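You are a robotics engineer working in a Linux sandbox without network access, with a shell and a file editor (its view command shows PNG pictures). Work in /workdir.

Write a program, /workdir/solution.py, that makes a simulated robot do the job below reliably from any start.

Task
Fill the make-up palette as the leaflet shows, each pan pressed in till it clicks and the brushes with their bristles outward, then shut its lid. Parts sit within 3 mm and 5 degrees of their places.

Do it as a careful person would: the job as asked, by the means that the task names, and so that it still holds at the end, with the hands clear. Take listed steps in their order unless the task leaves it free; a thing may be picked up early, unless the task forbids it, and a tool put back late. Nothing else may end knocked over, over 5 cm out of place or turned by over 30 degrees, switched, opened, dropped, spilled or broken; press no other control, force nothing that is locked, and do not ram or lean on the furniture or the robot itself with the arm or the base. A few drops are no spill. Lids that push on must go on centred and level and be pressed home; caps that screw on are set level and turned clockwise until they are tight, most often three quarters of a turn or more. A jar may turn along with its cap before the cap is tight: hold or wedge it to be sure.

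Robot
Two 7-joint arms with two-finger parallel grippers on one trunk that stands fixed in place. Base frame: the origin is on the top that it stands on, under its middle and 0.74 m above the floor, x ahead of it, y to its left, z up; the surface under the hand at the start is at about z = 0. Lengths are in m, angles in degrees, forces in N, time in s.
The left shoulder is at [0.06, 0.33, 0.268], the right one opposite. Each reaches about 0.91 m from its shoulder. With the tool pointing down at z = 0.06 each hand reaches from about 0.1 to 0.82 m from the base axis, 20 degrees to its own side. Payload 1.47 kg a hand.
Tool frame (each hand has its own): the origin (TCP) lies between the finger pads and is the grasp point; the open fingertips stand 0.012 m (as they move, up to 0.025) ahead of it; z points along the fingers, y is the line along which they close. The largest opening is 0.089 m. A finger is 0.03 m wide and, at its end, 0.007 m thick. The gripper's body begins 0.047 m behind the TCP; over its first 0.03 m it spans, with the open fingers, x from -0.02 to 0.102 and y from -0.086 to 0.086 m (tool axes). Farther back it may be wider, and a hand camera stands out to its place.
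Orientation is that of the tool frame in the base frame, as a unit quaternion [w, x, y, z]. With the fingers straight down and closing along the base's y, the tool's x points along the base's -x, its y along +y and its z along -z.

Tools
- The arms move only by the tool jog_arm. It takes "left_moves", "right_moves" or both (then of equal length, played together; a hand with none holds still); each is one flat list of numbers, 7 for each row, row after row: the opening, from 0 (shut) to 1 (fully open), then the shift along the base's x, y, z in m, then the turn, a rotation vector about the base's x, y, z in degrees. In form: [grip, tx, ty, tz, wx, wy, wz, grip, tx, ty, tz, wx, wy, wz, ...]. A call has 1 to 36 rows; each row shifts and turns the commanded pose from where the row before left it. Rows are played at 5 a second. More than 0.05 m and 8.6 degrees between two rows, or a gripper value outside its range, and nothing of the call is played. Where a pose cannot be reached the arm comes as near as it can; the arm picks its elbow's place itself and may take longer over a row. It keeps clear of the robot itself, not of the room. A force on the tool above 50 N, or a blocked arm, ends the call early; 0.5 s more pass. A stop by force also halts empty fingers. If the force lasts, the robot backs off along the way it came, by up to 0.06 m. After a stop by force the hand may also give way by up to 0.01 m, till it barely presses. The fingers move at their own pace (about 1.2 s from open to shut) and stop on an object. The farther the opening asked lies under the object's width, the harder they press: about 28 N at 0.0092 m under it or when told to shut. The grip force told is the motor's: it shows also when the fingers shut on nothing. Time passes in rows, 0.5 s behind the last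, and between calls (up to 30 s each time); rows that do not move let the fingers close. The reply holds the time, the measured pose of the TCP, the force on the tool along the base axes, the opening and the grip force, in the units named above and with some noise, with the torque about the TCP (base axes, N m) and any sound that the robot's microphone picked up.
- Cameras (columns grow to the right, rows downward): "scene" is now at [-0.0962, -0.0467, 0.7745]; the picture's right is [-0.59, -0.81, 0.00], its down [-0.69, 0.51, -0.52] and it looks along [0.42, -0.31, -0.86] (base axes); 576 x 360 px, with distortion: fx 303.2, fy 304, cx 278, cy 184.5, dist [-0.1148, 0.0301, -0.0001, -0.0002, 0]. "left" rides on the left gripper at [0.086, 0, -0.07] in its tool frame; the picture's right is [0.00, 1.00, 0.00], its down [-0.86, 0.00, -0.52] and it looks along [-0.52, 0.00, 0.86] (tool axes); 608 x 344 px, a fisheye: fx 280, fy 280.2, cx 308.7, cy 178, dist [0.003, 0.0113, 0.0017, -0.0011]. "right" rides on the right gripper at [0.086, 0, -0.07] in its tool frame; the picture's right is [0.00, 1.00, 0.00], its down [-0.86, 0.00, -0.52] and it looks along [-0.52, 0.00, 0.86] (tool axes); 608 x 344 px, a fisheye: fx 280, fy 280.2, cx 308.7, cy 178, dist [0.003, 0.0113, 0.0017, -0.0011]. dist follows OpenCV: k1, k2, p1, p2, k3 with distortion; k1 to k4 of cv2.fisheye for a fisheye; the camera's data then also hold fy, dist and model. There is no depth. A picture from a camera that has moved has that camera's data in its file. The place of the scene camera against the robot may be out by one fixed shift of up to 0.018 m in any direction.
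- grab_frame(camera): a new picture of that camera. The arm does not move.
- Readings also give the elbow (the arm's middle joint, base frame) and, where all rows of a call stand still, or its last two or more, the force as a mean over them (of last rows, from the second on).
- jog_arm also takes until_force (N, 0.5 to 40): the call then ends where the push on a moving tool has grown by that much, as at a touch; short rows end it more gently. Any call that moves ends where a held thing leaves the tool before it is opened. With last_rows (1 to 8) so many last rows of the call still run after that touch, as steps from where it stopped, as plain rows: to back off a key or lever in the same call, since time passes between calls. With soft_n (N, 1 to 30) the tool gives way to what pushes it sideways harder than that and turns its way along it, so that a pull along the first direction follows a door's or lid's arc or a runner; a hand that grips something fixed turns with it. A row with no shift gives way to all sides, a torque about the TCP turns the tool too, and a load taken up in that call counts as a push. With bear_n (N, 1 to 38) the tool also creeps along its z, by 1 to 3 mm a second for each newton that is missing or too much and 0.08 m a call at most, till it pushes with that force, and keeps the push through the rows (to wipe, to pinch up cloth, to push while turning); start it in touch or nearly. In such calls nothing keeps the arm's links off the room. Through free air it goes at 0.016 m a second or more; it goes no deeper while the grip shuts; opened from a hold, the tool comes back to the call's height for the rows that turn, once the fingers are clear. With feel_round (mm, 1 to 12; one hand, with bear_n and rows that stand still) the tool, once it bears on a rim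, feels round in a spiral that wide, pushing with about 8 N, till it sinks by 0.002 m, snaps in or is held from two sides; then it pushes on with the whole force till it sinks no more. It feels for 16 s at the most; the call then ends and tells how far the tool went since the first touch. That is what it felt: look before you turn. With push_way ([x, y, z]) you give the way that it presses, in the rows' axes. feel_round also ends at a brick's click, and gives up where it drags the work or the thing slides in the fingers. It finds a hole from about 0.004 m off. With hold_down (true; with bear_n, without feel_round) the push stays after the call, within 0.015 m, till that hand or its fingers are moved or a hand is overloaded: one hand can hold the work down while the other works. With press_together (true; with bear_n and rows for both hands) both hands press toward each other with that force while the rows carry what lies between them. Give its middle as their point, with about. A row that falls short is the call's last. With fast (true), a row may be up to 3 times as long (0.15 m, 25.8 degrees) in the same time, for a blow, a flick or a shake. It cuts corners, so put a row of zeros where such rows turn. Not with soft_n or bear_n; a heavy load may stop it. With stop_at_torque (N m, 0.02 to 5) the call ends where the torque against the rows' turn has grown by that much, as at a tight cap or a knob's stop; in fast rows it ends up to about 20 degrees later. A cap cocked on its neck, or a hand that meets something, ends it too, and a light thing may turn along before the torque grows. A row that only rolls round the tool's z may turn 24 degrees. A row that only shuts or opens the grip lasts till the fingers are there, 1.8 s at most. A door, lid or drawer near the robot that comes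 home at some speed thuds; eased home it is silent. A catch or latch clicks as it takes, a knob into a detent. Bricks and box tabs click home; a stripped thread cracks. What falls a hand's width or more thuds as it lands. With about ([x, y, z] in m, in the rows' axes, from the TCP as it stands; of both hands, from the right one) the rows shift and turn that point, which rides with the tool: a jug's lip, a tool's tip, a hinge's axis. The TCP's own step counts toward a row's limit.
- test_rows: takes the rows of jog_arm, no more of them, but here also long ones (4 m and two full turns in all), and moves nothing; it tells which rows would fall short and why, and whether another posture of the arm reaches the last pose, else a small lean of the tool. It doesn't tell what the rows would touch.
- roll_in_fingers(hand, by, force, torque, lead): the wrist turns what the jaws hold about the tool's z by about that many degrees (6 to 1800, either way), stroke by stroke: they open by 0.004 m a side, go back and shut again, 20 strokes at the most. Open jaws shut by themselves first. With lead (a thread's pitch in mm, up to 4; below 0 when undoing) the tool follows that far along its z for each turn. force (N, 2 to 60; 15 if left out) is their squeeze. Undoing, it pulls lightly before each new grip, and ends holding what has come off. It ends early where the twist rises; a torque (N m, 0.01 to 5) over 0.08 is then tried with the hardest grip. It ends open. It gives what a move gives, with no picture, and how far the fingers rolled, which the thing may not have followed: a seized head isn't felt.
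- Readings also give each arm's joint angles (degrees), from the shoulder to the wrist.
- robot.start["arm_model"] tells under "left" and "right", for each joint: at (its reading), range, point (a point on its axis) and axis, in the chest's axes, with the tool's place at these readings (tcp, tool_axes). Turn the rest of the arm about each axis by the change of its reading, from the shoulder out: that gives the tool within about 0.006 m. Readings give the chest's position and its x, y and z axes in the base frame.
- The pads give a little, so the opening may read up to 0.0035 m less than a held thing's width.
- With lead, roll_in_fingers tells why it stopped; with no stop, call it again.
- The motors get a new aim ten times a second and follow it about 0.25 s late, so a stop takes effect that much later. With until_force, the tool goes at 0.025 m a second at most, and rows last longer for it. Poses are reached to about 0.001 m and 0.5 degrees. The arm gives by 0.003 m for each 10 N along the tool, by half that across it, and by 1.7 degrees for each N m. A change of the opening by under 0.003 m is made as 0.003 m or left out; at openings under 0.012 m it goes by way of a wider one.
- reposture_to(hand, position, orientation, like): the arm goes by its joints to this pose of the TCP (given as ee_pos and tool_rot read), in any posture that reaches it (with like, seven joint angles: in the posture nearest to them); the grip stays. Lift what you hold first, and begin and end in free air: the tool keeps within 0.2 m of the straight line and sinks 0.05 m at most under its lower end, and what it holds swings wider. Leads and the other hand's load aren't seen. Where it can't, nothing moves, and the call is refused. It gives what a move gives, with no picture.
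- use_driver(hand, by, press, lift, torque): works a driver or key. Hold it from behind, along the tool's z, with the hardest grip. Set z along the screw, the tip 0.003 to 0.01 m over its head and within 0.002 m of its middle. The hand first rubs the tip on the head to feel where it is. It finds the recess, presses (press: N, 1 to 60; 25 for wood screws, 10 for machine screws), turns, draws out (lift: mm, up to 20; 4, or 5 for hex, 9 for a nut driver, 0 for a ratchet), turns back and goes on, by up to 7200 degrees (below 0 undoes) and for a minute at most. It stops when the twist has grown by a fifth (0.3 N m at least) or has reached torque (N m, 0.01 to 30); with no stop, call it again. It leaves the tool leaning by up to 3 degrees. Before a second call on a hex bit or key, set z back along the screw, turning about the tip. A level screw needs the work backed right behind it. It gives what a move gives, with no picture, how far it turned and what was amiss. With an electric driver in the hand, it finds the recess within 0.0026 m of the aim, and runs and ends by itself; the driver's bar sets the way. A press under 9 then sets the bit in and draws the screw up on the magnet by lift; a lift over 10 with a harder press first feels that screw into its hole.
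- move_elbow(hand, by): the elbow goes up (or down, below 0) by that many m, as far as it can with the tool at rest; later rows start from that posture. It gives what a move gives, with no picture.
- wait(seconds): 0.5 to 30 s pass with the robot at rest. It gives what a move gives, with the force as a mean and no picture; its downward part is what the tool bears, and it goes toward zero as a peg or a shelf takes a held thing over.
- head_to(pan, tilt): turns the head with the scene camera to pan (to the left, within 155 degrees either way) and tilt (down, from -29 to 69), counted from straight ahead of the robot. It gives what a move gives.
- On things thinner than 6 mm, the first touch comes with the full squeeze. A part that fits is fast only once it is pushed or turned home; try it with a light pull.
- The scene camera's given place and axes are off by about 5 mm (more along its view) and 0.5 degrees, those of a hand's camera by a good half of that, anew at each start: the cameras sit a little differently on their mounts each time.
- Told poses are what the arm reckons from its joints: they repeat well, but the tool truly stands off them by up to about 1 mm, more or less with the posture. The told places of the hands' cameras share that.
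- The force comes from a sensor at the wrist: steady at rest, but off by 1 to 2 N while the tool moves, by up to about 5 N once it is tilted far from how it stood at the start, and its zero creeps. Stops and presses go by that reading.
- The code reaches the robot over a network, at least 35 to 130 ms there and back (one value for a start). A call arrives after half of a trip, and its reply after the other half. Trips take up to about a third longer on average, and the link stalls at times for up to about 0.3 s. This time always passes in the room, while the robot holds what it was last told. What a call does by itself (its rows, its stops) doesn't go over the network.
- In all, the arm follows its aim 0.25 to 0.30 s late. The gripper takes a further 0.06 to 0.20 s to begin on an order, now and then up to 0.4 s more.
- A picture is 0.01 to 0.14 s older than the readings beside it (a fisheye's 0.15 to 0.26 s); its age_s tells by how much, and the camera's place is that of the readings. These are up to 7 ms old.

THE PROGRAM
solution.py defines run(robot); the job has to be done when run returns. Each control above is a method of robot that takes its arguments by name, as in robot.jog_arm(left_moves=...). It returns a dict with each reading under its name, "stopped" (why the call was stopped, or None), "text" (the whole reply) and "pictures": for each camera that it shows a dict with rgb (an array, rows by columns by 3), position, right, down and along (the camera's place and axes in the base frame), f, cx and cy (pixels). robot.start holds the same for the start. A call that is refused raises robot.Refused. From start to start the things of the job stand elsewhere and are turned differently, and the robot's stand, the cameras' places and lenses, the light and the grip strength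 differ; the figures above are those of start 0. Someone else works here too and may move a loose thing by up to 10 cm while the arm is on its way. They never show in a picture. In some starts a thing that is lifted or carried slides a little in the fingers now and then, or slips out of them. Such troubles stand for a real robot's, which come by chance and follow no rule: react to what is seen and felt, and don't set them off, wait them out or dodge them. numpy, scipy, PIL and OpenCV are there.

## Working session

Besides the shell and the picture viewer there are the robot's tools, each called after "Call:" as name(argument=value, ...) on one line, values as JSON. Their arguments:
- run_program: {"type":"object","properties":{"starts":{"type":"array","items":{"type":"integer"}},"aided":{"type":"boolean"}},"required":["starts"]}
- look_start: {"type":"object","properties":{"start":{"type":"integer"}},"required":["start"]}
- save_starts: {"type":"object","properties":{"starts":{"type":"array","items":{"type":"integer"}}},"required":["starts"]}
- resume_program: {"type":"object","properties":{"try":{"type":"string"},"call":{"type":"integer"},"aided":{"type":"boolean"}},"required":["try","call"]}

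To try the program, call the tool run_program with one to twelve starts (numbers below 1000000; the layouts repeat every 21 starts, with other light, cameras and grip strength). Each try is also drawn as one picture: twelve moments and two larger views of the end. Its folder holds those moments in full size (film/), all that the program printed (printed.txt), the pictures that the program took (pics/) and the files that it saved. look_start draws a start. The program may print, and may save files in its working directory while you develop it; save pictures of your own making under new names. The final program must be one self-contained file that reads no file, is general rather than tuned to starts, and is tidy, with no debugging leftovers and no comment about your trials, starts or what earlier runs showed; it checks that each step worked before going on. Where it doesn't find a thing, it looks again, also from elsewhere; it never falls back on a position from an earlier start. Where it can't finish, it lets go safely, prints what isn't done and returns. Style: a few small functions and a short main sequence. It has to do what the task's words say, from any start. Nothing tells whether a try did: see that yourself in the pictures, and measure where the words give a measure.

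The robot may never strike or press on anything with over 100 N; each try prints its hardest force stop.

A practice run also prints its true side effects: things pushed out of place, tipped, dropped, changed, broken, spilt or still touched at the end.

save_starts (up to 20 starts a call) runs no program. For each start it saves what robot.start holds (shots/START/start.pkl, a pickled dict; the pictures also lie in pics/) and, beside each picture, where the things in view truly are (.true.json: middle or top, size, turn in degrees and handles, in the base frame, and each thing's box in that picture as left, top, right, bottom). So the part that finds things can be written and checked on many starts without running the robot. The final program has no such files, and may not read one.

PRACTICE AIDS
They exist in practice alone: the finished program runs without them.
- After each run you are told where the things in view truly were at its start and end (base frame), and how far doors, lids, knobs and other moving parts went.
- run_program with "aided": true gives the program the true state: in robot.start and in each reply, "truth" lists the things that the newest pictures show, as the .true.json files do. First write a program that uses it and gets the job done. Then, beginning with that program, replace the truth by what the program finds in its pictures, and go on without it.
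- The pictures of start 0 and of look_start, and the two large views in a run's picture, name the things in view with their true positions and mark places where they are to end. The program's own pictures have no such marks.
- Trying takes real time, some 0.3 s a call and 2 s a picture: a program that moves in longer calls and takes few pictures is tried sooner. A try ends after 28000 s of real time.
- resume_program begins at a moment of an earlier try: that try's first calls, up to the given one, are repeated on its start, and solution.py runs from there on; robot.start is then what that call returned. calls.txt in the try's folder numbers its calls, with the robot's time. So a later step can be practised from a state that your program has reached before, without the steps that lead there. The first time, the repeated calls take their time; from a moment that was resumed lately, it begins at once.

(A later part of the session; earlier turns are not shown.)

```bash
cd /workdir; cat src/a_head.py src/b_kin.py src/c_world.py
```

```text
"""Fill the make-up palette as its leaflet shows and shut the lid.

The hands' cameras survey the table and are calibrated on the palette. Each part is then fetched, lowered into its
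well by touch and pressed till it clicks; one that is lost, out of reach or upside down is first searched for, moved
or turned over. Last, the lid is raised, pushed over and pressed shut. The main sequence is run(), at the end.
"""
import copy
import itertools
from dataclasses import dataclass, replace

import cv2
import numpy as np
from scipy import ndimage
from scipy.optimize import least_squares, linear_sum_assignment
from scipy.sparse.csgraph import dijkstra
from scipy.spatial.distance import cdist
from scipy.spatial.transform import Rotation

X, Y, Z = np.eye(3)


class Failed(Exception):
    """A step did not work."""


class Hopeless(Failed):
    """A step would not work if it were tried again now."""


def unit(v):
    return v / np.maximum(np.linalg.norm(v, axis=-1, keepdims=True), 1e-12)


def wrap(angle, period=2 * np.pi):
    return (angle + period / 2) % period - period / 2


def rot_z(angle):
    R = np.zeros(np.shape(angle) + (3, 3))
    R[..., 0, 0] = R[..., 1, 1] = np.cos(angle)
    R[..., 1, 0], R[..., 0, 1], R[..., 2, 2] = np.sin(angle), -np.sin(angle), 1
    return R


def rot(vector):
    return Rotation.from_rotvec(vector).as_matrix()


def grid(corner, step, shape):
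    return corner + step * np.moveaxis(np.indices(shape), 0, -1)


def tool_axes(yaw, lean=0.0):
    """Fingers down, camera on the side opposite to yaw; a positive lean raises the camera."""
    return rot_z(yaw) @ np.diag([-1.0, 1, -1]) @ rot(lean * Y)


# ---------------------------------------------------------------- the robot's build

HANDS = ('left', 'right')
BASE = {'left': np.array([.06, .33, 0]), 'right': np.array([.06, -.33, 0])}
JOINT_ORIGIN = np.array([(0, 0, .268), (0, 0, 0), (0, -.293, 0), (.0525, 0, 0),
                         (.0775, -.3425, 0), (0, 0, 0), (.076, .097, 0)])
JOINT_TWIST = [rot(np.radians(a) * X) for a in (0, -90, 90, 90, 90, 90, -90)]
JOINT_SIGN = {'left': np.array([-1, 1, -1, -1, -1, 1, -1]), 'right': np.array([1, 1, 1, -1, 1, 1, 1])}
JOINT_ZERO = np.array([0, 0, 0, 180, 0, 0, 0])
JOINT_RANGE = np.radians([(-171, 171), (-112, 114), (-171, 171), (4, 155), (-171, 171), (-90, 172), (-171, 171)])
JOINT_WEIGHT = np.array([1, 1, .8, .8, .5, .5, .2])
# With its upper arm farther from upright than this, the robot may take another posture than the one asked.
STOOP = np.radians(82)
FLANGE = .1498
MAX_OPENING = .089
PAD_HALF = .016


def chain(start, end, radius, step=.03):
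    """Spheres (x, y, z, radius) along a line."""
    count = int(np.ceil(np.linalg.norm(np.subtract(end, start)) / step)) + 1
    return [(*centre, radius) for centre in np.linspace(start, end, count)]


LINK_SPHERES = [
    chain((0, 0, .1), (0, 0, .16), .061) + chain((.018, 0, 0), (.018, 0, .1), .068)
    + chain((-.035, 0, 0), (-.035, 0, .1), .068),
    chain((0, 0, -.1), (0, 0, -.02), .058) + chain((0, -.06, 0), (0, .04, 0), .06),
    chain((0, 0, .04), (0, 0, .075), .056) + chain((0, -.03, .072), (0, -.1, .065), .05)
    + chain((0, -.12, .04), (0, -.17, 0), .052),
    chain((0, 0, -.11), (.03, 0, -.04), .052) + chain((.0525, 0, 0), (.0525, -.03, 0), .054),
    chain((0, 0, .03), (0, 0, .065), .054) + chain((.02, -.015, .065), (.0775, -.06, .06), .048)
    + chain((.0775, -.08, .045), (.0775, -.15, 0), .048),
    chain((0, 0, -.18), (0, 0, -.12), .045) + chain((0, .02, -.1), (0, .06, -.05), .04)
    + chain((0, .06, -.025), (0, .06, 0), .04),
    chain((0, 0, -.02), (0, 0, .02), .044) + chain((.03, 0, 0), (.076, 0, 0), .044)
    + chain((.076, .03, 0), (.076, .08, 0), .044)]
LINK_OF = np.concatenate([[link] * len(spheres) for link, spheres in enumerate(LINK_SPHERES)])
ARM_SPHERES = np.concatenate(LINK_SPHERES)
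MAST_SPHERES = np.array(
    chain((0, 0, .01), (0, 0, .035), .052) + chain((0, 0, .06), (0, 0, .11), .036)
    + chain((-.1, 0, .13), (.035, 0, .13), .034, .02) + chain((-.07, 0, .16), (-.13, 0, .7), .04)
    + chain((-.11, -.03, .76), (-.11, .03, .76), .07))


def fingertip(opening):
    """How far the fingertips stand ahead of the TCP."""
    return np.sqrt(.055 ** 2 - (opening / 2 - .009) ** 2) - .0297


def hand_spheres(opening):
    """The gripper and its camera in the tool frame."""
    tip, gap = fingertip(opening), opening / 2
    spheres = [(0, 0, -.15, .042), (-.042, 0, -.1, .024), (.093, 0, -.083, .024),
               (.065, 0, -.105, .018), (.045, 0, -.12, .018)]
    for side in (-1, 1):
        spheres += [(0, side * .02, -.072, .028), (0, side * .012, -.11, .036), (0, side * .035, -.092, .022),
                    (0, side * (gap + .026), tip - .083, .017), (0, side * (gap + .025), tip - .061, .014)]
        for out, back, radius in ((.0035, .0035, .0035), (.0035, .009, .0035), (.0055, .017, .0055),
                                  (.0055, .027, .0055), (.009, .037, .009), (.013, .047, .012)):
            y, x = side * (gap + out), PAD_HALF - radius
            spheres += chain((-x, y, tip - back), (x, y, tip - back), radius, 2 * radius)
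    return np.array(spheres)


def link_frames(hand, Q):
    """Origins and axes of the base and the seven links for each posture; the last origin is the TCP."""
    Q = np.atleast_2d(Q)
    origins, axes = [np.tile(BASE[hand], (len(Q), 1))], [np.tile(np.eye(3), (len(Q), 1, 1))]
    for joint in range(7):
        origins.append(origins[-1] + axes[-1] @ JOINT_ORIGIN[joint])
        axes.append(axes[-1] @ JOINT_TWIST[joint] @ rot_z(Q[:, joint]))
    origins[7] = origins[7] + FLANGE * axes[7][:, :, 2]
    return np.stack(origins, 1), np.stack(axes, 1)


def tool_pose(hand, q):
    origins, axes = link_frames(hand, q)
    return origins[0, 7], axes[0, 7]


def body_spheres(hand, Q, gripper):
    """Centres (posture, sphere, xyz), radii and link numbers of the whole arm."""
    origins, axes = link_frames(hand, Q)
    spheres, links = np.vstack([ARM_SPHERES, gripper]), np.r_[LINK_OF, [7] * len(gripper)]
    centres = [origins[:, [link]] + spheres[links == link, :3] @ axes[:, link].swapaxes(1, 2) for link in range(8)]
    return np.concatenate(centres, 1), spheres[:, 3], links


def within_range(Q):
    return ((Q > JOINT_RANGE[:, 0]) & (Q < JOINT_RANGE[:, 1])).all(-1)


def strain(Q):
    """How awkward postures are: twisted, stooping, folded or near the joints' ends."""
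    twist, stoop, fold = abs(Q[..., [2, 4]]), abs(Q[..., 1]) - .9 * STOOP, .3 - Q[..., 3]
    return ((.3 * twist + 2 * np.maximum(twist - 1.5, 0)).sum(-1) + 3 * np.maximum(stoop, 0)
            + 4 * np.maximum(fold, 0) + 2 * np.maximum(abs(Q) - 2.7, 0).sum(-1))


def postures(hand, p, R):
    """The postures that put the TCP at a pose, in closed form for a sweep of the last joint."""
    q7 = np.radians(np.arange(-168, 169, 3.0))
    R6 = R @ rot_z(-q7) @ JOINT_TWIST[6].T
    wrist = p - FLANGE * R[:, 2] - R6 @ JOINT_ORIGIN[6] - BASE[hand] - JOINT_ORIGIN[0]
    upper, fore = np.array([.0525, 0, .293]), JOINT_ORIGIN[4]
    a, b = np.linalg.norm(upper), np.linalg.norm(fore)
    bend = ((wrist ** 2).sum(1) - a * a - b * b) / (2 * a * b)
    q4 = np.pi - np.arccos(np.clip(bend, -1, 1)) - np.arcsin(upper[0] / a) - np.arcsin(fore[0] / b)
    R34 = JOINT_TWIST[3] @ rot_z(q4)
    line, line3, forearm3 = unit(wrist), unit(upper + R34 @ fore), R34 @ -Y
    normal3, axis6 = np.cross(line3, Y), R6[:, :, 2]
    along = (axis6 * line).sum(1)
    across = axis6 - along[:, None] * line
    swing = -(forearm3 * line3).sum(1) * along / ((forearm3 * normal3).sum(1) * np.linalg.norm(across, axis=1) + 1e-12)
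    solved, swing, found = (abs(bend) < 1) & (abs(swing) < 1), np.clip(swing, -1, 1)[:, None], []
    for side, flip in itertools.product((1, -1), (0, 1)):
        normal = swing * unit(across) + side * np.sqrt(1 - swing ** 2) * np.cross(line, unit(across))
        R3 = (np.stack([line, normal, np.cross(line, normal)], 2)
              @ np.stack([line3, normal3, np.cross(line3, normal3)], 1))
        M = (R3 @ R34 @ JOINT_TWIST[4]).swapaxes(1, 2) @ R6
        Q = np.stack([wrap(np.arctan2(R3[:, 1, 2], R3[:, 0, 2]) + flip * np.pi),
                      np.arccos(np.clip(R3[:, 2, 2], -1, 1)) * (1 - 2 * flip),
                      wrap(np.arctan2(R3[:, 2, 1], -R3[:, 2, 0]) + flip * np.pi), q4,
                      np.arctan2(M[:, 0, 2], -M[:, 1, 2]), np.arctan2(M[:, 2, 0], M[:, 2, 1]), q7], 1)
        found.append(Q[solved & within_range(Q)])
    return np.concatenate(found)


def follow(hand, Q, poses):
    """Postures (pose, posture, joint) as the TCP is jogged through poses with the least joint motion."""
    track = []
    for point, R in poses:
        for _ in range(2):
            origins, axes = link_frames(hand, Q)
            joints = axes[:, 1:, :, 2]
            jacobian = np.concatenate([np.cross(joints, origins[:, 7:] - origins[:, 1:]), joints], 2).swapaxes(1, 2)
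            turn = Rotation.from_matrix(R @ axes[:, 7].swapaxes(1, 2)).as_rotvec()
            error = np.c_[point - origins[:, 7], turn][..., None]
            Q = Q + (jacobian * np.linalg.solve(jacobian @ jacobian.swapaxes(1, 2) + 1e-7 * np.eye(6), error)).sum(1)
        track.append(Q)
    return np.array(track)


# ---------------------------------------------------------------- the work

PALETTE_SIZE = np.array([.244, .136, .013])
HINGE = np.array([0, .07, .013])
LID_LENGTH, LID_DEPTH, LID_OPEN = .138, .012, np.radians(140)
SEAT = .008
SIZES = {'square': np.array([.03, .03, .012]), 'round': np.array([.042, .042, .012]),
         'brush': np.array([.1, .01, .01]), 'upended': np.array([.03, .012, .03])}
BACK_ROW = ('champagne', 'gilt', 'copper', 'cocoa', 'plum', 'petal')
FRONT_ROW = ('frost', 'slate', 'moss', 'lagoon', 'navy', 'poppy')
COLUMNS = (-.098, -.0625, -.027, .0085, .044, .091)
# The leaflet, in its order: each part's shape, place and turn in the palette's frame (y toward the hinge).
LEAFLET = {name: ('round' if name == row[-1] else 'square', (x, y), 0.0)
           for row, y in ((BACK_ROW, .04), (FRONT_ROW, -.04)) for name, x in zip(row, COLUMNS)}
LEAFLET.update({'pink brush': ('brush', (-.058, 0), np.pi), 'white brush': ('brush', (.058, 0), 0.0)})


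@dataclass
class Thing:
    """The middle of a thing's foot and its turn (a brush: toward its bristles).

    A stray lies on the palette or under its lid, perhaps askew; a flipped pan shows its bare tin."""
    name: str
    shape: str
    foot: np.ndarray
    yaw: float
    stray: bool = False
    flipped: bool = False

    @property
    def size(self):
        return SIZES.get(self.shape, PALETTE_SIZE)

    def at(self, offset):
        return self.foot + np.asarray(offset) @ rot_z(self.yaw).T

    def spheres(self, origin=0, axes=np.eye(3)):
        length, width, height = self.size
        return [(*(self.at((x, 0, height / 2)) - origin) @ axes, width / 2)
                for x in np.linspace(-1, 1, round(length / width)) * (length - width) / 2]

    def box(self):
        return self.at(self.size[2] / 2 * Z), rot_z(self.yaw), self.size / 2


def place_of(name, palette):
    shape, (x, y), yaw = LEAFLET[name]
    return Thing(name, shape, palette.at((x, y, SEAT)), palette.yaw + yaw)


def lid_frame(palette, angle):
    """The hinge's middle and the lid's axes: along the hinge, from the free edge to it, and outward."""
    return palette.at(HINGE), rot_z(palette.yaw) @ rot(-angle * X)


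def box_distance(points, box):
    centre, axes, half = box
    over = abs((points - centre) @ axes) - half
    return np.linalg.norm(np.maximum(over, 0), axis=-1) + np.minimum(over.max(-1), 0)


PARK = {'left': np.radians([60, -20, 0, 75, 0, 95, 0]), 'right': np.radians([0, -20, 0, 140, 0, 90, 0])}
# How far the arm sweeps for a radian of each joint; the room wanted at wall, table, surroundings, work and robot.
SWEEP, ROOMY = np.array([.6, .6, .4, .5, .25, .25, .1]), np.array([.025, .012, .012, .012, .03])
# How much of the margin from each of these may be given up: at need, and where there is no other way at all.
SLACK, LAST_SLACK = np.array([.003, 0, .004, 0, .002]), np.array([.007, .002, .008, .001, .009])
GRID_CORNER, GRID_STEP, GRID_SHAPE = np.array([-.2, -1.0, 0]), .01, (105, 180, 45)


class World:
    """What the arms have to keep clear of."""

    def __init__(self):
        self.wall, self.far_wall = -np.inf, np.inf
        self.heights, self.field = None, np.zeros(GRID_SHAPE)
        self.palette = None
        self.palette_lost = self.palette_fresh = self.palette_shifted = False
        self.lid = LID_OPEN
        self.parts = {}
        self.fitted = []
        self.last_seen = np.array([.25, -.2, 0])
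        self.posture = {}
        self.shunned = []
        self.slack = SLACK
        self.random = np.random.default_rng(0)

    def with_lid(self, angle):
        world = copy.copy(self)
        world.lid = angle
        return world

    def lose(self, part):
        self.parts.pop(part.name, None)
        self.last_seen = part.foot

    def move_palette(self, palette):
        self.palette = replace(palette, foot=palette.foot * (1, 1, 0))
        self.parts.update({name: place_of(name, self.palette) for name in self.fitted})

    def set_heights(self, heights):
        """Take a height map for the surroundings, without the things and the robot, which are known better."""
        cells = grid(GRID_CORNER, GRID_STEP, GRID_SHAPE)
        floor = cells[:, :, 0]
        known = (floor[..., 0] < -.06) | (floor[..., 1] < self.wall + .025)
        for foot in (*BASE.values(), np.zeros(3)):
            known |= np.linalg.norm(floor - foot, axis=-1) < .115
        for foot in BASE.values():
            heights = np.where(np.linalg.norm(floor - foot, axis=-1) < .2, np.minimum(heights, .12), heights)
        for box in self.boxes(['lid']):
            distance = box_distance(floor, box)
            known |= (distance < .005) | (distance < .03) & (heights < .07)
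        self.heights = ndimage.grey_opening(heights * ~known, 2)
        self.field = (ndimage.distance_transform_edt(cells[..., 2] >= self.heights[..., None]) - .5) * GRID_STEP

    def boxes(self, skip):
        boxes = {name: part.box() for name, part in self.parts.items()}
        if self.palette:
            hinge, axes = lid_frame(self.palette, self.lid)
            half = np.array([PALETTE_SIZE[0], LID_LENGTH, LID_DEPTH]) / 2
            boxes.update(palette=self.palette.box(), lid=(hinge + axes @ (half * (0, -1, 1)), axes, half))
        return [box for name, box in boxes.items() if name not in skip]

    def under_lid(self):
        return self.palette.at((0, .13, 0)), rot_z(self.palette.yaw), np.array([.13, .07, .1])

    def around(self, points):
        """The distance from the surroundings, which are all lower than 0.3 m."""
        cells = np.moveaxis((points - GRID_CORNER) / GRID_STEP, -1, 0)
        return np.maximum(ndimage.map_coordinates(self.field, cells, order=1, mode='nearest'), points[..., 2] - .3)

    def elbow_room(self, name, spots):
        """How much free table a part would have round it at these spots."""
        room = [box_distance(spots, box) for box in (*self.boxes([name, 'lid']), self.under_lid())]
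        room += [np.linalg.norm(spots - foot, axis=1) - .14 for foot in (*BASE.values(), np.zeros(3))]
        return np.min([*room, spots[:, 1] - self.wall - .06, self.around(spots + .005 * Z) - .015], 0)

    def room(self, centres, radii, skip):
        """Clearance of spheres from the wall, the table, the surroundings and the work."""
        work = np.full(centres.shape[:-1], .05) + radii
        low = centres[..., 2] - radii < .2
        for box in self.boxes(skip):
            work[low] = np.minimum(work[low], box_distance(centres[low], box))
        walls = np.minimum(centres[..., 1] - self.wall - .008, self.far_wall - centres[..., 0])
        gaps = (walls, centres[..., 2], self.around(centres), work)
        return np.stack([(gap - radii).min(-1) for gap in gaps], -1)

    def clearance(self, hand, Q, gripper, skip=(), others=PARK):
        """Spare distance (posture, kind of obstacle) beyond a margin that grows with the thickness of the link."""
        centres, radii, links = body_spheres(hand, Q, gripper)
        padded = radii + np.minimum(.25 * radii, .012)
        other = HANDS[hand == 'left']
        idle, idle_radii, _ = body_spheres(other, others[other], hand_spheres(MAX_OPENING))
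        fixed = np.vstack([np.c_[idle[0], idle_radii], MAST_SPHERES]) + (0, 0, 0, .008)
        moving = links >= 2
        robot = (cdist(centres[:, moving].reshape(-1, 3), fixed[:, :3]) - fixed[:, 3]).min(1)
        robot = (robot.reshape(len(centres), -1) - padded[moving]).min(1)
        for outer, inner in ((links >= 5, links <= 2), (links == 7, (links == 3) | (links == 4))):
            apart = np.linalg.norm(centres[:, outer, None] - centres[:, None, inner], axis=-1)
            robot = np.minimum(robot, (apart - padded[outer, None] - radii[inner]).min((1, 2)) - .006)
        return np.c_[self.room(centres[:, moving], padded[moving], skip), robot]

    def hand_fits(self, poses, gripper, skip):
        centres = np.array([p + gripper[:, :3] @ R.T for p, R in poses])
        return (self.room(centres, gripper[:, 3] * 1.25, skip) >= -self.slack[:4]).all()

    def reach(self, hand, poses, gripper, skip=(), onward=()):
        """The cost and first posture of the best way to jog the TCP through poses, then back and onward; or None."""
        way = [*poses[::-1], *onward]
        if not self.hand_fits(way, gripper, skip) or not len(Q := postures(hand, *way[0])):
            return None
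        track = follow(hand, Q[strain(Q) < strain(Q).min() + 4], way)
        first, ends = track[len(poses) - 1], track[[0, -1]]
        cost = .15 * abs(first - self.posture[hand]) @ JOINT_WEIGHT + strain(track).max(0)
        cost += .3 * (abs(first[:, 1]) < .07)
        for q in self.shunned:
            cost += 3 * np.exp(-2 * (((track - q) * JOINT_WEIGHT) ** 2).sum(2).min(0))
        sound = within_range(track).all(0) & (abs(np.diff(track, axis=0, prepend=track[:1])).max((0, 2)) < .25)
        order, found = np.argsort(np.where(sound, cost, np.inf))[:sound.sum()], []
        for batch in (order[start:start + 24] for start in range(0, len(order), 24)):
            if any(total < cost[batch[0]] + 1 for total, _ in found):
                break
            spare = np.minimum(*(self.clearance(hand, Q, gripper, skip) for Q in ends[:, batch]))
            ranked = [i for i in np.argsort(cost[batch] + crowding(spare)) if (spare[i] >= -self.slack).all()]
            for index in batch[ranked[::len(ranked) // 4 + 1]]:
                least = self.clearance(hand, track[:, index], gripper, skip).min(0)
                if (least >= -self.slack).all():
                    found.append((cost[index] + crowding(least), first[index]))
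                    break
        return min(found, key=lambda way: way[0], default=None)

    def route(self, hand, goal, gripper, refused):
        """Postures between which the joints can go straight to the goal, off the refused moves; or None."""
        start, random = self.posture[hand], self.random
        ends = np.array([start, goal])
        spare = self.clearance(hand, ends, gripper, (), self.posture) - .003

        def free(Q):
            needed = np.minimum((spare + widening * (abs(Q[:, None] - ends) @ SWEEP)[..., None]).min(1), ROOMY)
            clear = (self.clearance(hand, Q, gripper, (), self.posture) >= needed).all(1) & within_range(Q * .98)
            for a, b in refused:
                clear &= abs(Q - (a + b) / 2) @ SWEEP > .3 * abs(b - a) @ SWEEP
            return clear

        nodes = [start, goal]
        for q in ends:
            p, R = tool_pose(hand, q)
            raised = follow(hand, q[None], [(p + up * Z, R) for up in np.arange(.03, .25, .03)])[1::2, 0]
            nodes += list(raised[within_range(raised)])
        nodes = np.array(nodes)
        for widening, spreads in ((.05, (0, .15, .3, .5)), (0, (.3, .7, 1))):
            checked = {}
            for spread in spreads:
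                if spread:
                    extra = start + random.random((120, 1)) * (goal - start) + random.normal(0, spread, (120, 7))
                    nodes = np.vstack([nodes, extra[free(extra) & (abs(extra[:, 1]) < STOOP)][:30]])
                if path := shortest_free(nodes, free, checked):
                    return nodes[path]
        return None


def crowding(spare):
    """The cost of coming close to the walls, the surroundings or the robot."""
    return (25 * np.maximum(.03 - spare, 0) + 400 * np.maximum(-spare, 0))[..., [0, 2, 4]].sum(-1)


def shortest_free(nodes, free, checked):
    """The shortest chain of nodes from the first to the second whose straight pieces are all free, or None."""
    length = cdist(nodes * JOINT_WEIGHT, nodes * JOINT_WEIGHT) + .15
    for (i, j), is_free in checked.items():
        length[i, j] = length[j, i] = length[i, j] * is_free
    for _ in range(120):
        previous = dijkstra(length, indices=1, return_predecessors=True)[1]
        path = [0, previous[0]]
        while path[-1] > 1:
            path.append(previous[path[-1]])
        if path[-1] < 0:
            return None
        for i, j in itertools.pairwise(path):
            if (i, j) not in checked:
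                Q = np.linspace(nodes[i], nodes[j], int(abs(nodes[j] - nodes[i]) @ SWEEP / .02) + 8)
                checked[i, j] = free(Q[3::6]).all() and free(Q).all()
            if not checked[i, j]:
                length[i, j] = length[j, i] = 0
                break
        else:
            return path
    return None
```

```bash
cd /workdir; cat src/d_arm.py src/e_view.py src/f_find.py
```

```text
# ---------------------------------------------------------------- moving

STIFFNESS = 1400
# An arm that presses down gives way outward, by this share of its reach for each metre that it is told to go on.
SPLAY = .57


def hops(hand, a, b):
    """Cut a straight joint move into pieces in which the tool stays near a straight line."""
    for count in itertools.count(int(max(abs(b - a)[:6].max() / 1.4, abs(b - a)[6] / 2.8)) + 1):
        tcp = link_frames(hand, np.linspace(a, b, 8 * count + 1))[0][:, 7]
        pieces = [tcp[i:i + 9] for i in range(0, 8 * count, 8)]
        if all(np.linalg.norm(p - np.linspace(p[0], p[-1], 9), axis=1).max() < .12
               and min(p[0, 2], p[-1, 2]) - p[:, 2].min() < .025 for p in pieces):
            return np.linspace(a, b, count + 1)[1:]


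@dataclass
class Held:
    """A part in a hand: the grip that took it, its foot and spheres in the tool frame, and the way back."""
    take: 'Grip'
    foot: np.ndarray
    spheres: list
    way_back: list


class Arms:
    """Both arms: one works while the other stays parked."""

    def __init__(self, robot, world):
        self.robot, self.world, self.reading = robot, world, {}
        self.opening = {hand: MAX_OPENING for hand in HANDS}
        self.retreat = {hand: [] for hand in HANDS}
        self.refused = []
        self.held = None
        self.sounds = 0
        self.mount = {camera: np.zeros(6) for camera in (*HANDS, 'scene')}
        self.note(robot.start)

    def note(self, reply):
        self.reading = reply
        self.sounds += any(word in str(reply.get('heard')) for word in ('snap', 'click'))
        for hand in HANDS:
            angles = JOINT_SIGN[hand] * np.array(reply[hand + '_joint angles']) + JOINT_ZERO
            self.world.posture[hand] = np.radians(angles)
        if self.held and (self.width(self.held.take.hand) < .005 or 'left the tool' in str(reply.get('stopped'))):
            take, self.held = self.held.take, None
            p, R = self.pose(take.hand)
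            self.world.last_seen, self.retreat[take.hand] = p, [(p + .015 * Z - .02 * R[:, 2], R)]
            raise Failed(f'{take.part.name} slipped out')
        return reply

    def pose(self, hand):
        w, *xyz = self.reading[hand + '_tool_rot']
        return np.array(self.reading[hand + '_ee_pos']), Rotation.from_quat([*xyz, w]).as_matrix()

    def width(self, hand):
        return self.reading[hand + '_width']

    def jog(self, hand, poses=(), opening=None, step=.04, **stops):
        """Move the TCP straight through poses; with none, only the fingers move."""
        if opening is not None:
            self.opening[hand] = opening
        moves = [] if poses else [np.zeros(6)]
        for (p0, R0), (p1, R1) in itertools.pairwise([self.pose(hand), *poses]):
            turn = Rotation.from_matrix(R1 @ R0.T).as_rotvec(degrees=True)
            count = int(max(np.linalg.norm(p1 - p0) / step, np.linalg.norm(turn) / 8)) + 1
            moves += [np.r_[p1 - p0, turn] / count] * count
        rows = [[self.opening[hand] / MAX_OPENING, *move.tolist()] for move in moves]
        for start in range(0, len(rows), 36):
            try:
                reply = self.note(self.robot.jog_arm(**{hand + '_moves': sum(rows[start:start + 36], [])}, **stops))
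            except self.robot.Refused as reason:
                raise Failed(reason) from None
            if reply['stopped']:
                break
        return reply

    def check_way(self, hand, poses, skip):
        """Make sure that the whole arm would stay clear if it were jogged through poses; gives the last posture."""
        track = follow(hand, self.world.posture[hand][None], poses)[:, 0]
        spare = self.world.clearance(hand, track, hand_spheres(self.width(hand)), skip, self.world.posture)
        if (spare.min(0) < -self.world.slack - (.004, .003, .006, .002, .006)).any() or not within_range(track).all():
            self.world.shunned.append(track[-1])
            raise Failed(f'the way of the {hand} arm is not clear')
        return track[-1]

    def glide(self, hand, poses, skip, **stops):
        """Jog through poses along a checked way, and see that the hand has got there or met the force asked."""
        last = self.check_way(hand, poses, skip)
        reply = self.jog(hand, poses, **stops)
        if not (stops and reply['stopped']) and np.linalg.norm(self.pose(hand)[0] - poses[-1][0]) > .004:
            self.world.shunned.append(last)
            raise Failed(f'the {hand} arm fell short')
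        return reply

    def touch(self, hand, pose, force):
        """Lower the tool slowly past a pose, until it meets that force; how far above the pose it rests."""
        p, R = pose
        beyond = (.004 + force / STIFFNESS) * (Z + SPLAY * (p - BASE[hand]) * (1, 1, 0) * (force > 10))
        self.jog(hand, [(p + .008 * Z, R), pose, (p - beyond, R)], step=.002, until_force=force)
        return self.pose(hand)[0][2] - p[2]

    def nearest(self, hand, poses):
        p, R = self.pose(hand)
        return np.argmin([np.linalg.norm(point - p) + .05 * np.linalg.norm(axes - R) for point, axes in poses])

    def retrace(self, hand, poses, opening=None):
        """Jog on through poses from the one that is nearest."""
        self.jog(hand, poses[self.nearest(hand, poses):], opening)

    def back_off(self, hand, opening=None):
        """Go back the way that the hand has come down."""
        poses, self.retreat[hand] = self.retreat[hand], []
        if poses:
            self.retrace(hand, poses, opening)

    def hop(self, hand, q):
        """Go straight by the joints to a posture; tells whether the arm has got there."""
        p, R = tool_pose(hand, q)
        x, y, z, w = Rotation.from_matrix(R).as_quat()
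        like = (np.degrees(q) - JOINT_ZERO) * JOINT_SIGN[hand]
        try:
            reply = self.note(self.robot.reposture_to(hand=hand, position=p.tolist(),
                                                      orientation=[w, x, y, z], like=like.tolist()))
        except self.robot.Refused:
            self.refused.append((self.world.posture[hand], q))
            return False
        if reply['stopped']:
            raise Failed(reply['stopped'])
        origins = link_frames(hand, [q, self.world.posture[hand]])[0]
        return abs(origins[0] - origins[1]).max() < .04 and abs(self.world.posture[hand] - q).max() < .6

    def travel(self, hand, goal):
        """Go by the joints to a posture, around everything known; plan anew where the arm strays or refuses."""
        self.refused = []
        self.world.shunned.append(goal)
        for _ in range(3):
            path = self.world.route(hand, goal, hand_spheres(self.width(hand)), self.refused)
            if path is None:
                break
            if all(self.hop(hand, q) for a, b in itertools.pairwise(path) for q in hops(hand, a, b)):
                self.world.shunned.pop()
                return
        raise Failed(f'the {hand} arm found no way')

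    def parked(self, hand):
        return abs(self.world.posture[hand] - PARK[hand])[:6].max() < .15

    def park(self, hand):
        if not self.parked(hand):
            self.travel(hand, np.r_[PARK[hand][:6], self.world.posture[hand][6]])

    def go(self, hand, goal, opening=None):
        """Park the other arm and travel with the fingers a little open, then set them to an opening."""
        self.park(HANDS[hand == 'left'])
        opening = self.width(hand) if opening is None else opening
        if abs(max(opening, .018) - self.width(hand)) > .002:
            self.jog(hand, opening=max(opening, .018))
        self.travel(hand, goal)
        if opening < .01:
            self.jog(hand, opening=opening)

    def look(self, camera):
        """A picture, once the arms have come to rest."""
        self.note(self.robot.wait(seconds=.6))
        screens = []
        if camera in HANDS:
            p, R = self.pose(camera)
            spheres = np.vstack([hand_spheres(self.width(camera)), *(self.held.spheres if self.held else [])])
            screens = np.c_[p + spheres[:, :3] @ R.T, spheres[:, 3]][spheres[:, 2] > -.06]
        return View(self.robot.grab_frame(camera=camera)['pictures'][camera], self.mount[camera], screens)


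# ---------------------------------------------------------------- pictures

LEAFLET_SLOPE = 3.0
CAMERA_AT = np.array([.086, 0, -.07])
# Logarithms of red, green and blue to lightness, saturation and hue; the wood's grain leaves the hue alone.
TONE = np.float32([(.3, .5, .2), (.45, .44, -.89), (.89, -1.34, .45)])


class View:
    """A picture as tones against the table's wood; mount corrects its camera's place, screens are spheres before it."""

    def __init__(self, picture, mount=np.zeros(6), screens=()):
        self.picture, self.mount, self.screens = picture, mount, list(screens)
        self.told = np.array([picture[axis] for axis in ('right', 'down', 'along')]).T
        self.rgb = cv2.GaussianBlur(np.float32(picture['rgb']), (0, 0), .7)
        tone = np.log(self.rgb + 8) @ TONE.T
        smooth, lit = cv2.GaussianBlur(tone, (0, 0), 1.3), self.rgb[..., 0] > 45
        warm = smooth[lit & (smooth[..., 1] > .14)]
        counts, *edges = np.histogram2d(warm[:, 1], warm[:, 2], 50, ((.1, .6), (-.25, .25)), weights=warm[:, 1] ** 2)
        peak = np.unravel_index(ndimage.gaussian_filter(counts, 1.5).argmax(), counts.shape)
        usual = np.median(warm[np.hypot(warm[:, 1] - edges[0][peak[0]], warm[:, 2] - edges[1][peak[1]]) < .06], 0)
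        self.tone, smooth = tone - usual, smooth - usual
        self.level = float(np.exp(usual[0]))
        self.wood = np.uint8(lit & (smooth[..., 0] > -.7) & (abs(smooth[..., 1]) < .17) & (abs(smooth[..., 2]) < .035))

    @property
    def position(self):
        return self.picture['position'] + self.told @ self.mount[:3]

    def project(self, points):
        lens = self.picture
        x, y, z = np.moveaxis((points - self.position) @ self.told @ rot(self.mount[3:]), -1, 0)
        k, radius = lens['dist'], np.hypot(x, y) + 1e-9
        angle = np.arctan2(radius, z)
        if lens['model'] == 'fisheye':
            bent = angle * np.polyval([*k[::-1], 1], np.minimum(angle, 1.5) ** 2)
        else:
            slope = np.tan(np.minimum(angle, 1.1))
            bent = slope * np.polyval([k[4], k[1], k[0], 1], slope ** 2)
        return np.stack([lens['cx'] + lens['f'] * bent * x / radius, lens['cy'] + lens['fy'] * bent * y / radius], -1)

    def covers(self, pixels, border=1):
        return ((pixels > border) & (pixels < np.array(self.wood.shape[::-1]) - 1 - border)).all(-1)

    def hides(self, points, screens=()):
        """Which points lie behind the gripper, or behind further spheres."""
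        spheres = np.reshape([*self.screens, *screens], (-1, 4))
        centres = spheres[:, :3] - self.position
        along = unit(points - self.position) @ centres.T
        return (((centres ** 2).sum(1) - along ** 2 < (1.25 * spheres[:, 3] + .002) ** 2) & (along > 0)).any(1)

    def sample(self, image, points):
        return pixels_at(image, self.project(points))


def pixels_at(image, pixels):
    """The image at fractional pixels; zero outside it."""
    values = cv2.remap(image, np.float32(pixels).reshape(len(pixels), -1, 2), None, cv2.INTER_LINEAR)
    return values.reshape(pixels.shape[:-1] + image.shape[2:])


def find_wall(views, way, needed):
    """How far the table's wood reaches in a direction, where it meets a wall: the farthest that so many views show."""
    table, ends = grid(np.array([-.08, -1.1, 0]), .004, (250, 330, 1))[:, :, 0], []
    for view in views:
        wood = ndimage.binary_opening(view.sample(view.wood, table), np.ones((5, 5)))
        farthest = np.where(wood, table @ way, 0).max(abs(way).argmax())
        if farthest.max() > .3:
            ends.append(np.percentile(farthest[farthest > .3], 90))
    if len(ends) < needed:
        raise Failed('the table is not in view')
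    return sorted(ends)[-needed]


def find_heights(views):
    """How high things may stand: all is free from the lowest point up through which the table has been seen."""
    tops, hidden = grid(GRID_CORNER, GRID_STEP, (*GRID_SHAPE[:2], 1))[:, :, 0], np.ones(GRID_SHAPE[:2], bool)
    insides = [cv2.distanceTransform(view.wood, cv2.DIST_L2, 3) for view in views]
    for _ in range(GRID_SHAPE[2]):
        for view, inside in zip(views, insides):
            points, margin = tops[hidden], .007 if view.picture['model'] == 'fisheye' else .03
            needed = margin * view.picture['f'] / np.linalg.norm(points - view.position, axis=-1)
            hidden[hidden] = view.sample(inside, points) <= np.maximum(needed, 4)
        tops[hidden, 2] += GRID_STEP
    heights = ndimage.grey_closing(tops[..., 2], 2)
    leaflets = ndimage.binary_dilation(ndimage.binary_opening(heights > .3, np.ones((9, 15))), iterations=8)
    for row in range(1, len(heights)):
        slope = np.where(leaflets[row] & (heights[row - 1] < .3), LEAFLET_SLOPE * GRID_STEP, np.inf)
        heights[row] = np.minimum(heights[row], heights[row - 1] + slope)
    return heights


# ---------------------------------------------------------------- finding the palette

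MOUNT_DOUBT = np.array([.002, .002, .004, .005, .005, .005])
BLOOM = -.15
REACHES = np.array([.012, .008, .005, .003, .003, .0015])


def rectangle(half, spacing):
    """Points along a rectangle's sides and the outward direction at each."""
    points, outward = [], []
    for way, side in itertools.product((0, 1), (-1, 1)):
        length = half[1 - way] - spacing
        for along in np.linspace(-length, length, int(2 * length / spacing) + 1):
            outward.append(side * (X, Y)[way])
            points.append(outward[-1] * half[way] + along * (Y, X)[way])
    return np.array(points), np.array(outward)


def seek_edges(view, points, ways, reach, clear):
    """The first clear edge in the picture, going each way across each point: pixels, normals and contrast."""
    pixels = view.project(points)
    normals = unit(view.project(points + 1e-3 * np.cross(Z, ways)) - pixels) @ [[0, 1], [-1, 0]]
    spans = ((view.project(points + reach * ways) - pixels) * normals).sum(1, keepdims=True) + 1
    steps = np.arange(-1, 1.001, .25 / np.ceil(spans.max() + 1)) * np.ceil(spans.max() + 1)
    profile = pixels_at(view.rgb, pixels[:, None] + steps[:, None] * normals[:, None])
    change = np.linalg.norm(profile[:, 8:] - profile[:, :-8], axis=2) / view.level
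    peaks = change * (change == ndimage.maximum_filter1d(change, 7)) * (abs(steps[4:-4]) < spans - .25)
    first = (peaks >= clear * peaks.max(1, keepdims=True)).argmax(1)
    contrast = peaks[np.arange(len(first)), first]
    weight = np.maximum(change - .75 * contrast[:, None], 1e-9) * (abs(np.arange(change.shape[1]) - first[:, None]) < 5)
    pixels = pixels + (weight @ steps[4:-4] / weight.sum(1))[:, None] * normals
    return pixels, normals, contrast * view.covers(pixels, 4)


def soften(errors, scale):
    """Errors for a fit in which the far-off ones count little."""
    return scale * np.arcsinh(errors / scale)


def palette_edges(view, palette, fitted, reach):
    """Points in sight on the deck's outline and the fitted parts, in the palette's frame, and the edges seen there."""
    points, outward = rectangle(PALETTE_SIZE / 2, .003)
    points[:, 2] = PALETTE_SIZE[2]
    to_camera = (view.position - palette.foot) @ rot_z(palette.yaw) - points
    screens = [sphere for name in fitted for sphere in place_of(name, palette).spheres()]
    side_hidden = (to_camera * outward).sum(1) < .1 * to_camera[:, 2]
    lines = [(points, outward, side_hidden & ~view.hides(palette.at(points), screens), np.full(len(points), .3))]
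    for name in fitted:
        place = place_of(name, replace(palette, foot=np.zeros(3), yaw=0))
        points, outward = face_outline(place.shape)
        points = place.at(points)
        lines.append((points, outward @ rot_z(place.yaw).T, ~view.hides(palette.at(points)), np.full(len(points), .5)))
    points, outward, seen, clear = (np.concatenate(column) for column in zip(*lines))
    to_camera = (view.position - palette.foot) @ rot_z(palette.yaw) - points
    seen &= view.covers(view.project(palette.at(points)), 6) & (abs((to_camera * outward).sum(1)) < to_camera[:, 2])
    clear = clear[:, None] if reach < .004 else 1
    edges = seek_edges(view, palette.at(points), outward @ rot_z(palette.yaw).T, reach, clear)
    return [values[seen] for values in (points, outward, *edges)]


def fit_palette(views, palette, fitted=(), unsure=.012, calibrate=False):
    """The palette's pose that suits its edges in the views; the share that agree in the worse direction, and in all.

    The given pose may be off by about unsure. With calibrate, the views, all of one camera, get that camera's true
    mount. Without, the height is left a little free, which takes up what is amiss in the camera's."""
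    def moved(values):
        foot = np.r_[palette.foot[:2] + values[:2], 0 if calibrate else values[3]]
        return replace(palette, foot=foot, yaw=palette.yaw + values[2])

    def errors(values):
        for view in views * calibrate:
            view.mount = values[3:]
        return np.concatenate([((view.project(moved(values).at(points)) - pixels) * normals).sum(1) - BLOOM
                               for view, (points, _, pixels, normals, _) in zip(views, edges)])

    values = np.r_[0, 0, 0, views[0].mount if calibrate else 0]
    doubt = np.r_[unsure * np.array([1, 1, 12]), MOUNT_DOUBT if calibrate else .001]
    for reach in REACHES[REACHES < 4 * unsure]:
        edges = [palette_edges(view, moved(values), fitted, reach) for view in views]
        found = np.concatenate([edge[4] for edge in edges]) > FAINT
        values = least_squares(lambda v: np.r_[soften(errors(v), 150 * reach) * found, v / doubt],
                               values, x_scale=.01).x
    tolerance = .4 + .0005 * views[0].picture['f'] / np.linalg.norm(views[0].position - palette.foot)
    agree, ways = found & (abs(errors(values)) < tolerance), abs(np.concatenate([edge[1] for edge in edges])[:, :2])
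    return moved(values), ((agree @ ways + 4) / (ways.sum(0) + 4)).min(), (agree.sum() + 4) / (len(agree) + 4)


def spot_palette(views, wall):
    """The palette roughly: a dark rectangle of its size in the wood; its hinge may be on either side. Or None."""
    step = .004
    table = grid(np.array([-.05, wall, PALETTE_SIZE[2] / 2]), step, (170, 300, 1))[:, :, 0]
    wood = np.any([view.sample(view.wood, table) for view in views], 0)
    dark = np.any([view.sample(view.tone, table)[..., 0] < -.5 for view in views], 0) & ~wood
    patch, found = grid(np.array([-.16, -.16, 0]), step, (81, 81, 1))[:, :, 0], []
    for yaw in np.radians(np.arange(0, 180, 3)):
        beyond = np.concatenate([side * (patch @ rot_z(yaw))[..., :2] - PALETTE_SIZE[:2] / 2 for side in (-1, 1)], 2)
        strips = [(beyond.argmax(2) == side) & (abs(beyond.max(2) - .009) < .005) for side in range(4)]
        inside = beyond.max(2) < 0
        score = mean_over(inside, ~wood) ** 6 * np.minimum(2 * mean_over(inside, dark), 1) ** 3
        score *= np.prod([mean_over(strip, wood) for strip in strips], 0)
        found.append((score.max(), yaw, table.reshape(-1, 3)[score.argmax()]))
    score, yaw, middle = max(found, key=lambda best: best[0])
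    return Thing('palette', 'palette', middle * (1, 1, 0), yaw) if score > .15 else None


def mean_over(mask, image):
    return cv2.filter2D(np.float32(image), -1, np.float32(mask / mask.sum()))


def hinge_signs(views, palette):
    """How well the golden knuckles show where the hinge should be, and the wood paler behind the lid."""
    hinge, axes = lid_frame(palette, LID_OPEN)
    knuckles = palette.at(HINGE + np.outer([-.08, -.07, -.06, .06, .07, .08], X))
    plate = hinge + grid(np.array([-.1, -.12, LID_DEPTH]), .01, (21, 11, 1))[:, :, 0] @ axes.T
    behind = [view.sample(view.tone, plate)[view.sample(view.wood, plate) > 0, 1] for view in views]
    golden = np.mean([view.sample(view.tone, knuckles)[:, 1] for view in views])
    return golden - 2 * np.concatenate([[0], *behind]).mean()


def edge_strength(view, points, ways):
    """How clearly edges run through points in these ways, up to a limit; middling where they are out of sight."""
    pixels = view.project(points)
    across = 1.5 * unit(view.project(points + 1e-3 * ways) - pixels) @ [[0, 1], [-1, 0]]
    change = np.linalg.norm(pixels_at(view.tone, pixels + across) - pixels_at(view.tone, pixels - across), axis=1)
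    return np.where(view.covers(pixels, 4) & ~view.hides(points), np.minimum(change, .15), .05).mean()


def find_lid(views, palette, expected):
    """The angle at which the rims of the lid's walls suit the views; it is likely to be near the expected one."""
    points, outward = rectangle(np.array([PALETTE_SIZE[0], LID_LENGTH]) / 2, .004)
    points, ways = points[points[:, 1] < .04] - LID_LENGTH / 2 * Y, np.cross(Z, outward[points[:, 1] < .04])

    def worth(angle):
        hinge, axes = lid_frame(palette, angle)
        return np.mean([edge_strength(view, hinge + (points + depth * Z) @ axes.T, ways @ axes.T)
                        for view in views for depth in (0, LID_DEPTH)]) - .02 * abs(angle - expected)

    angle = max(np.radians(np.arange(45, 141)), key=worth)
    return LID_OPEN if angle > LID_OPEN - .2 else angle
```

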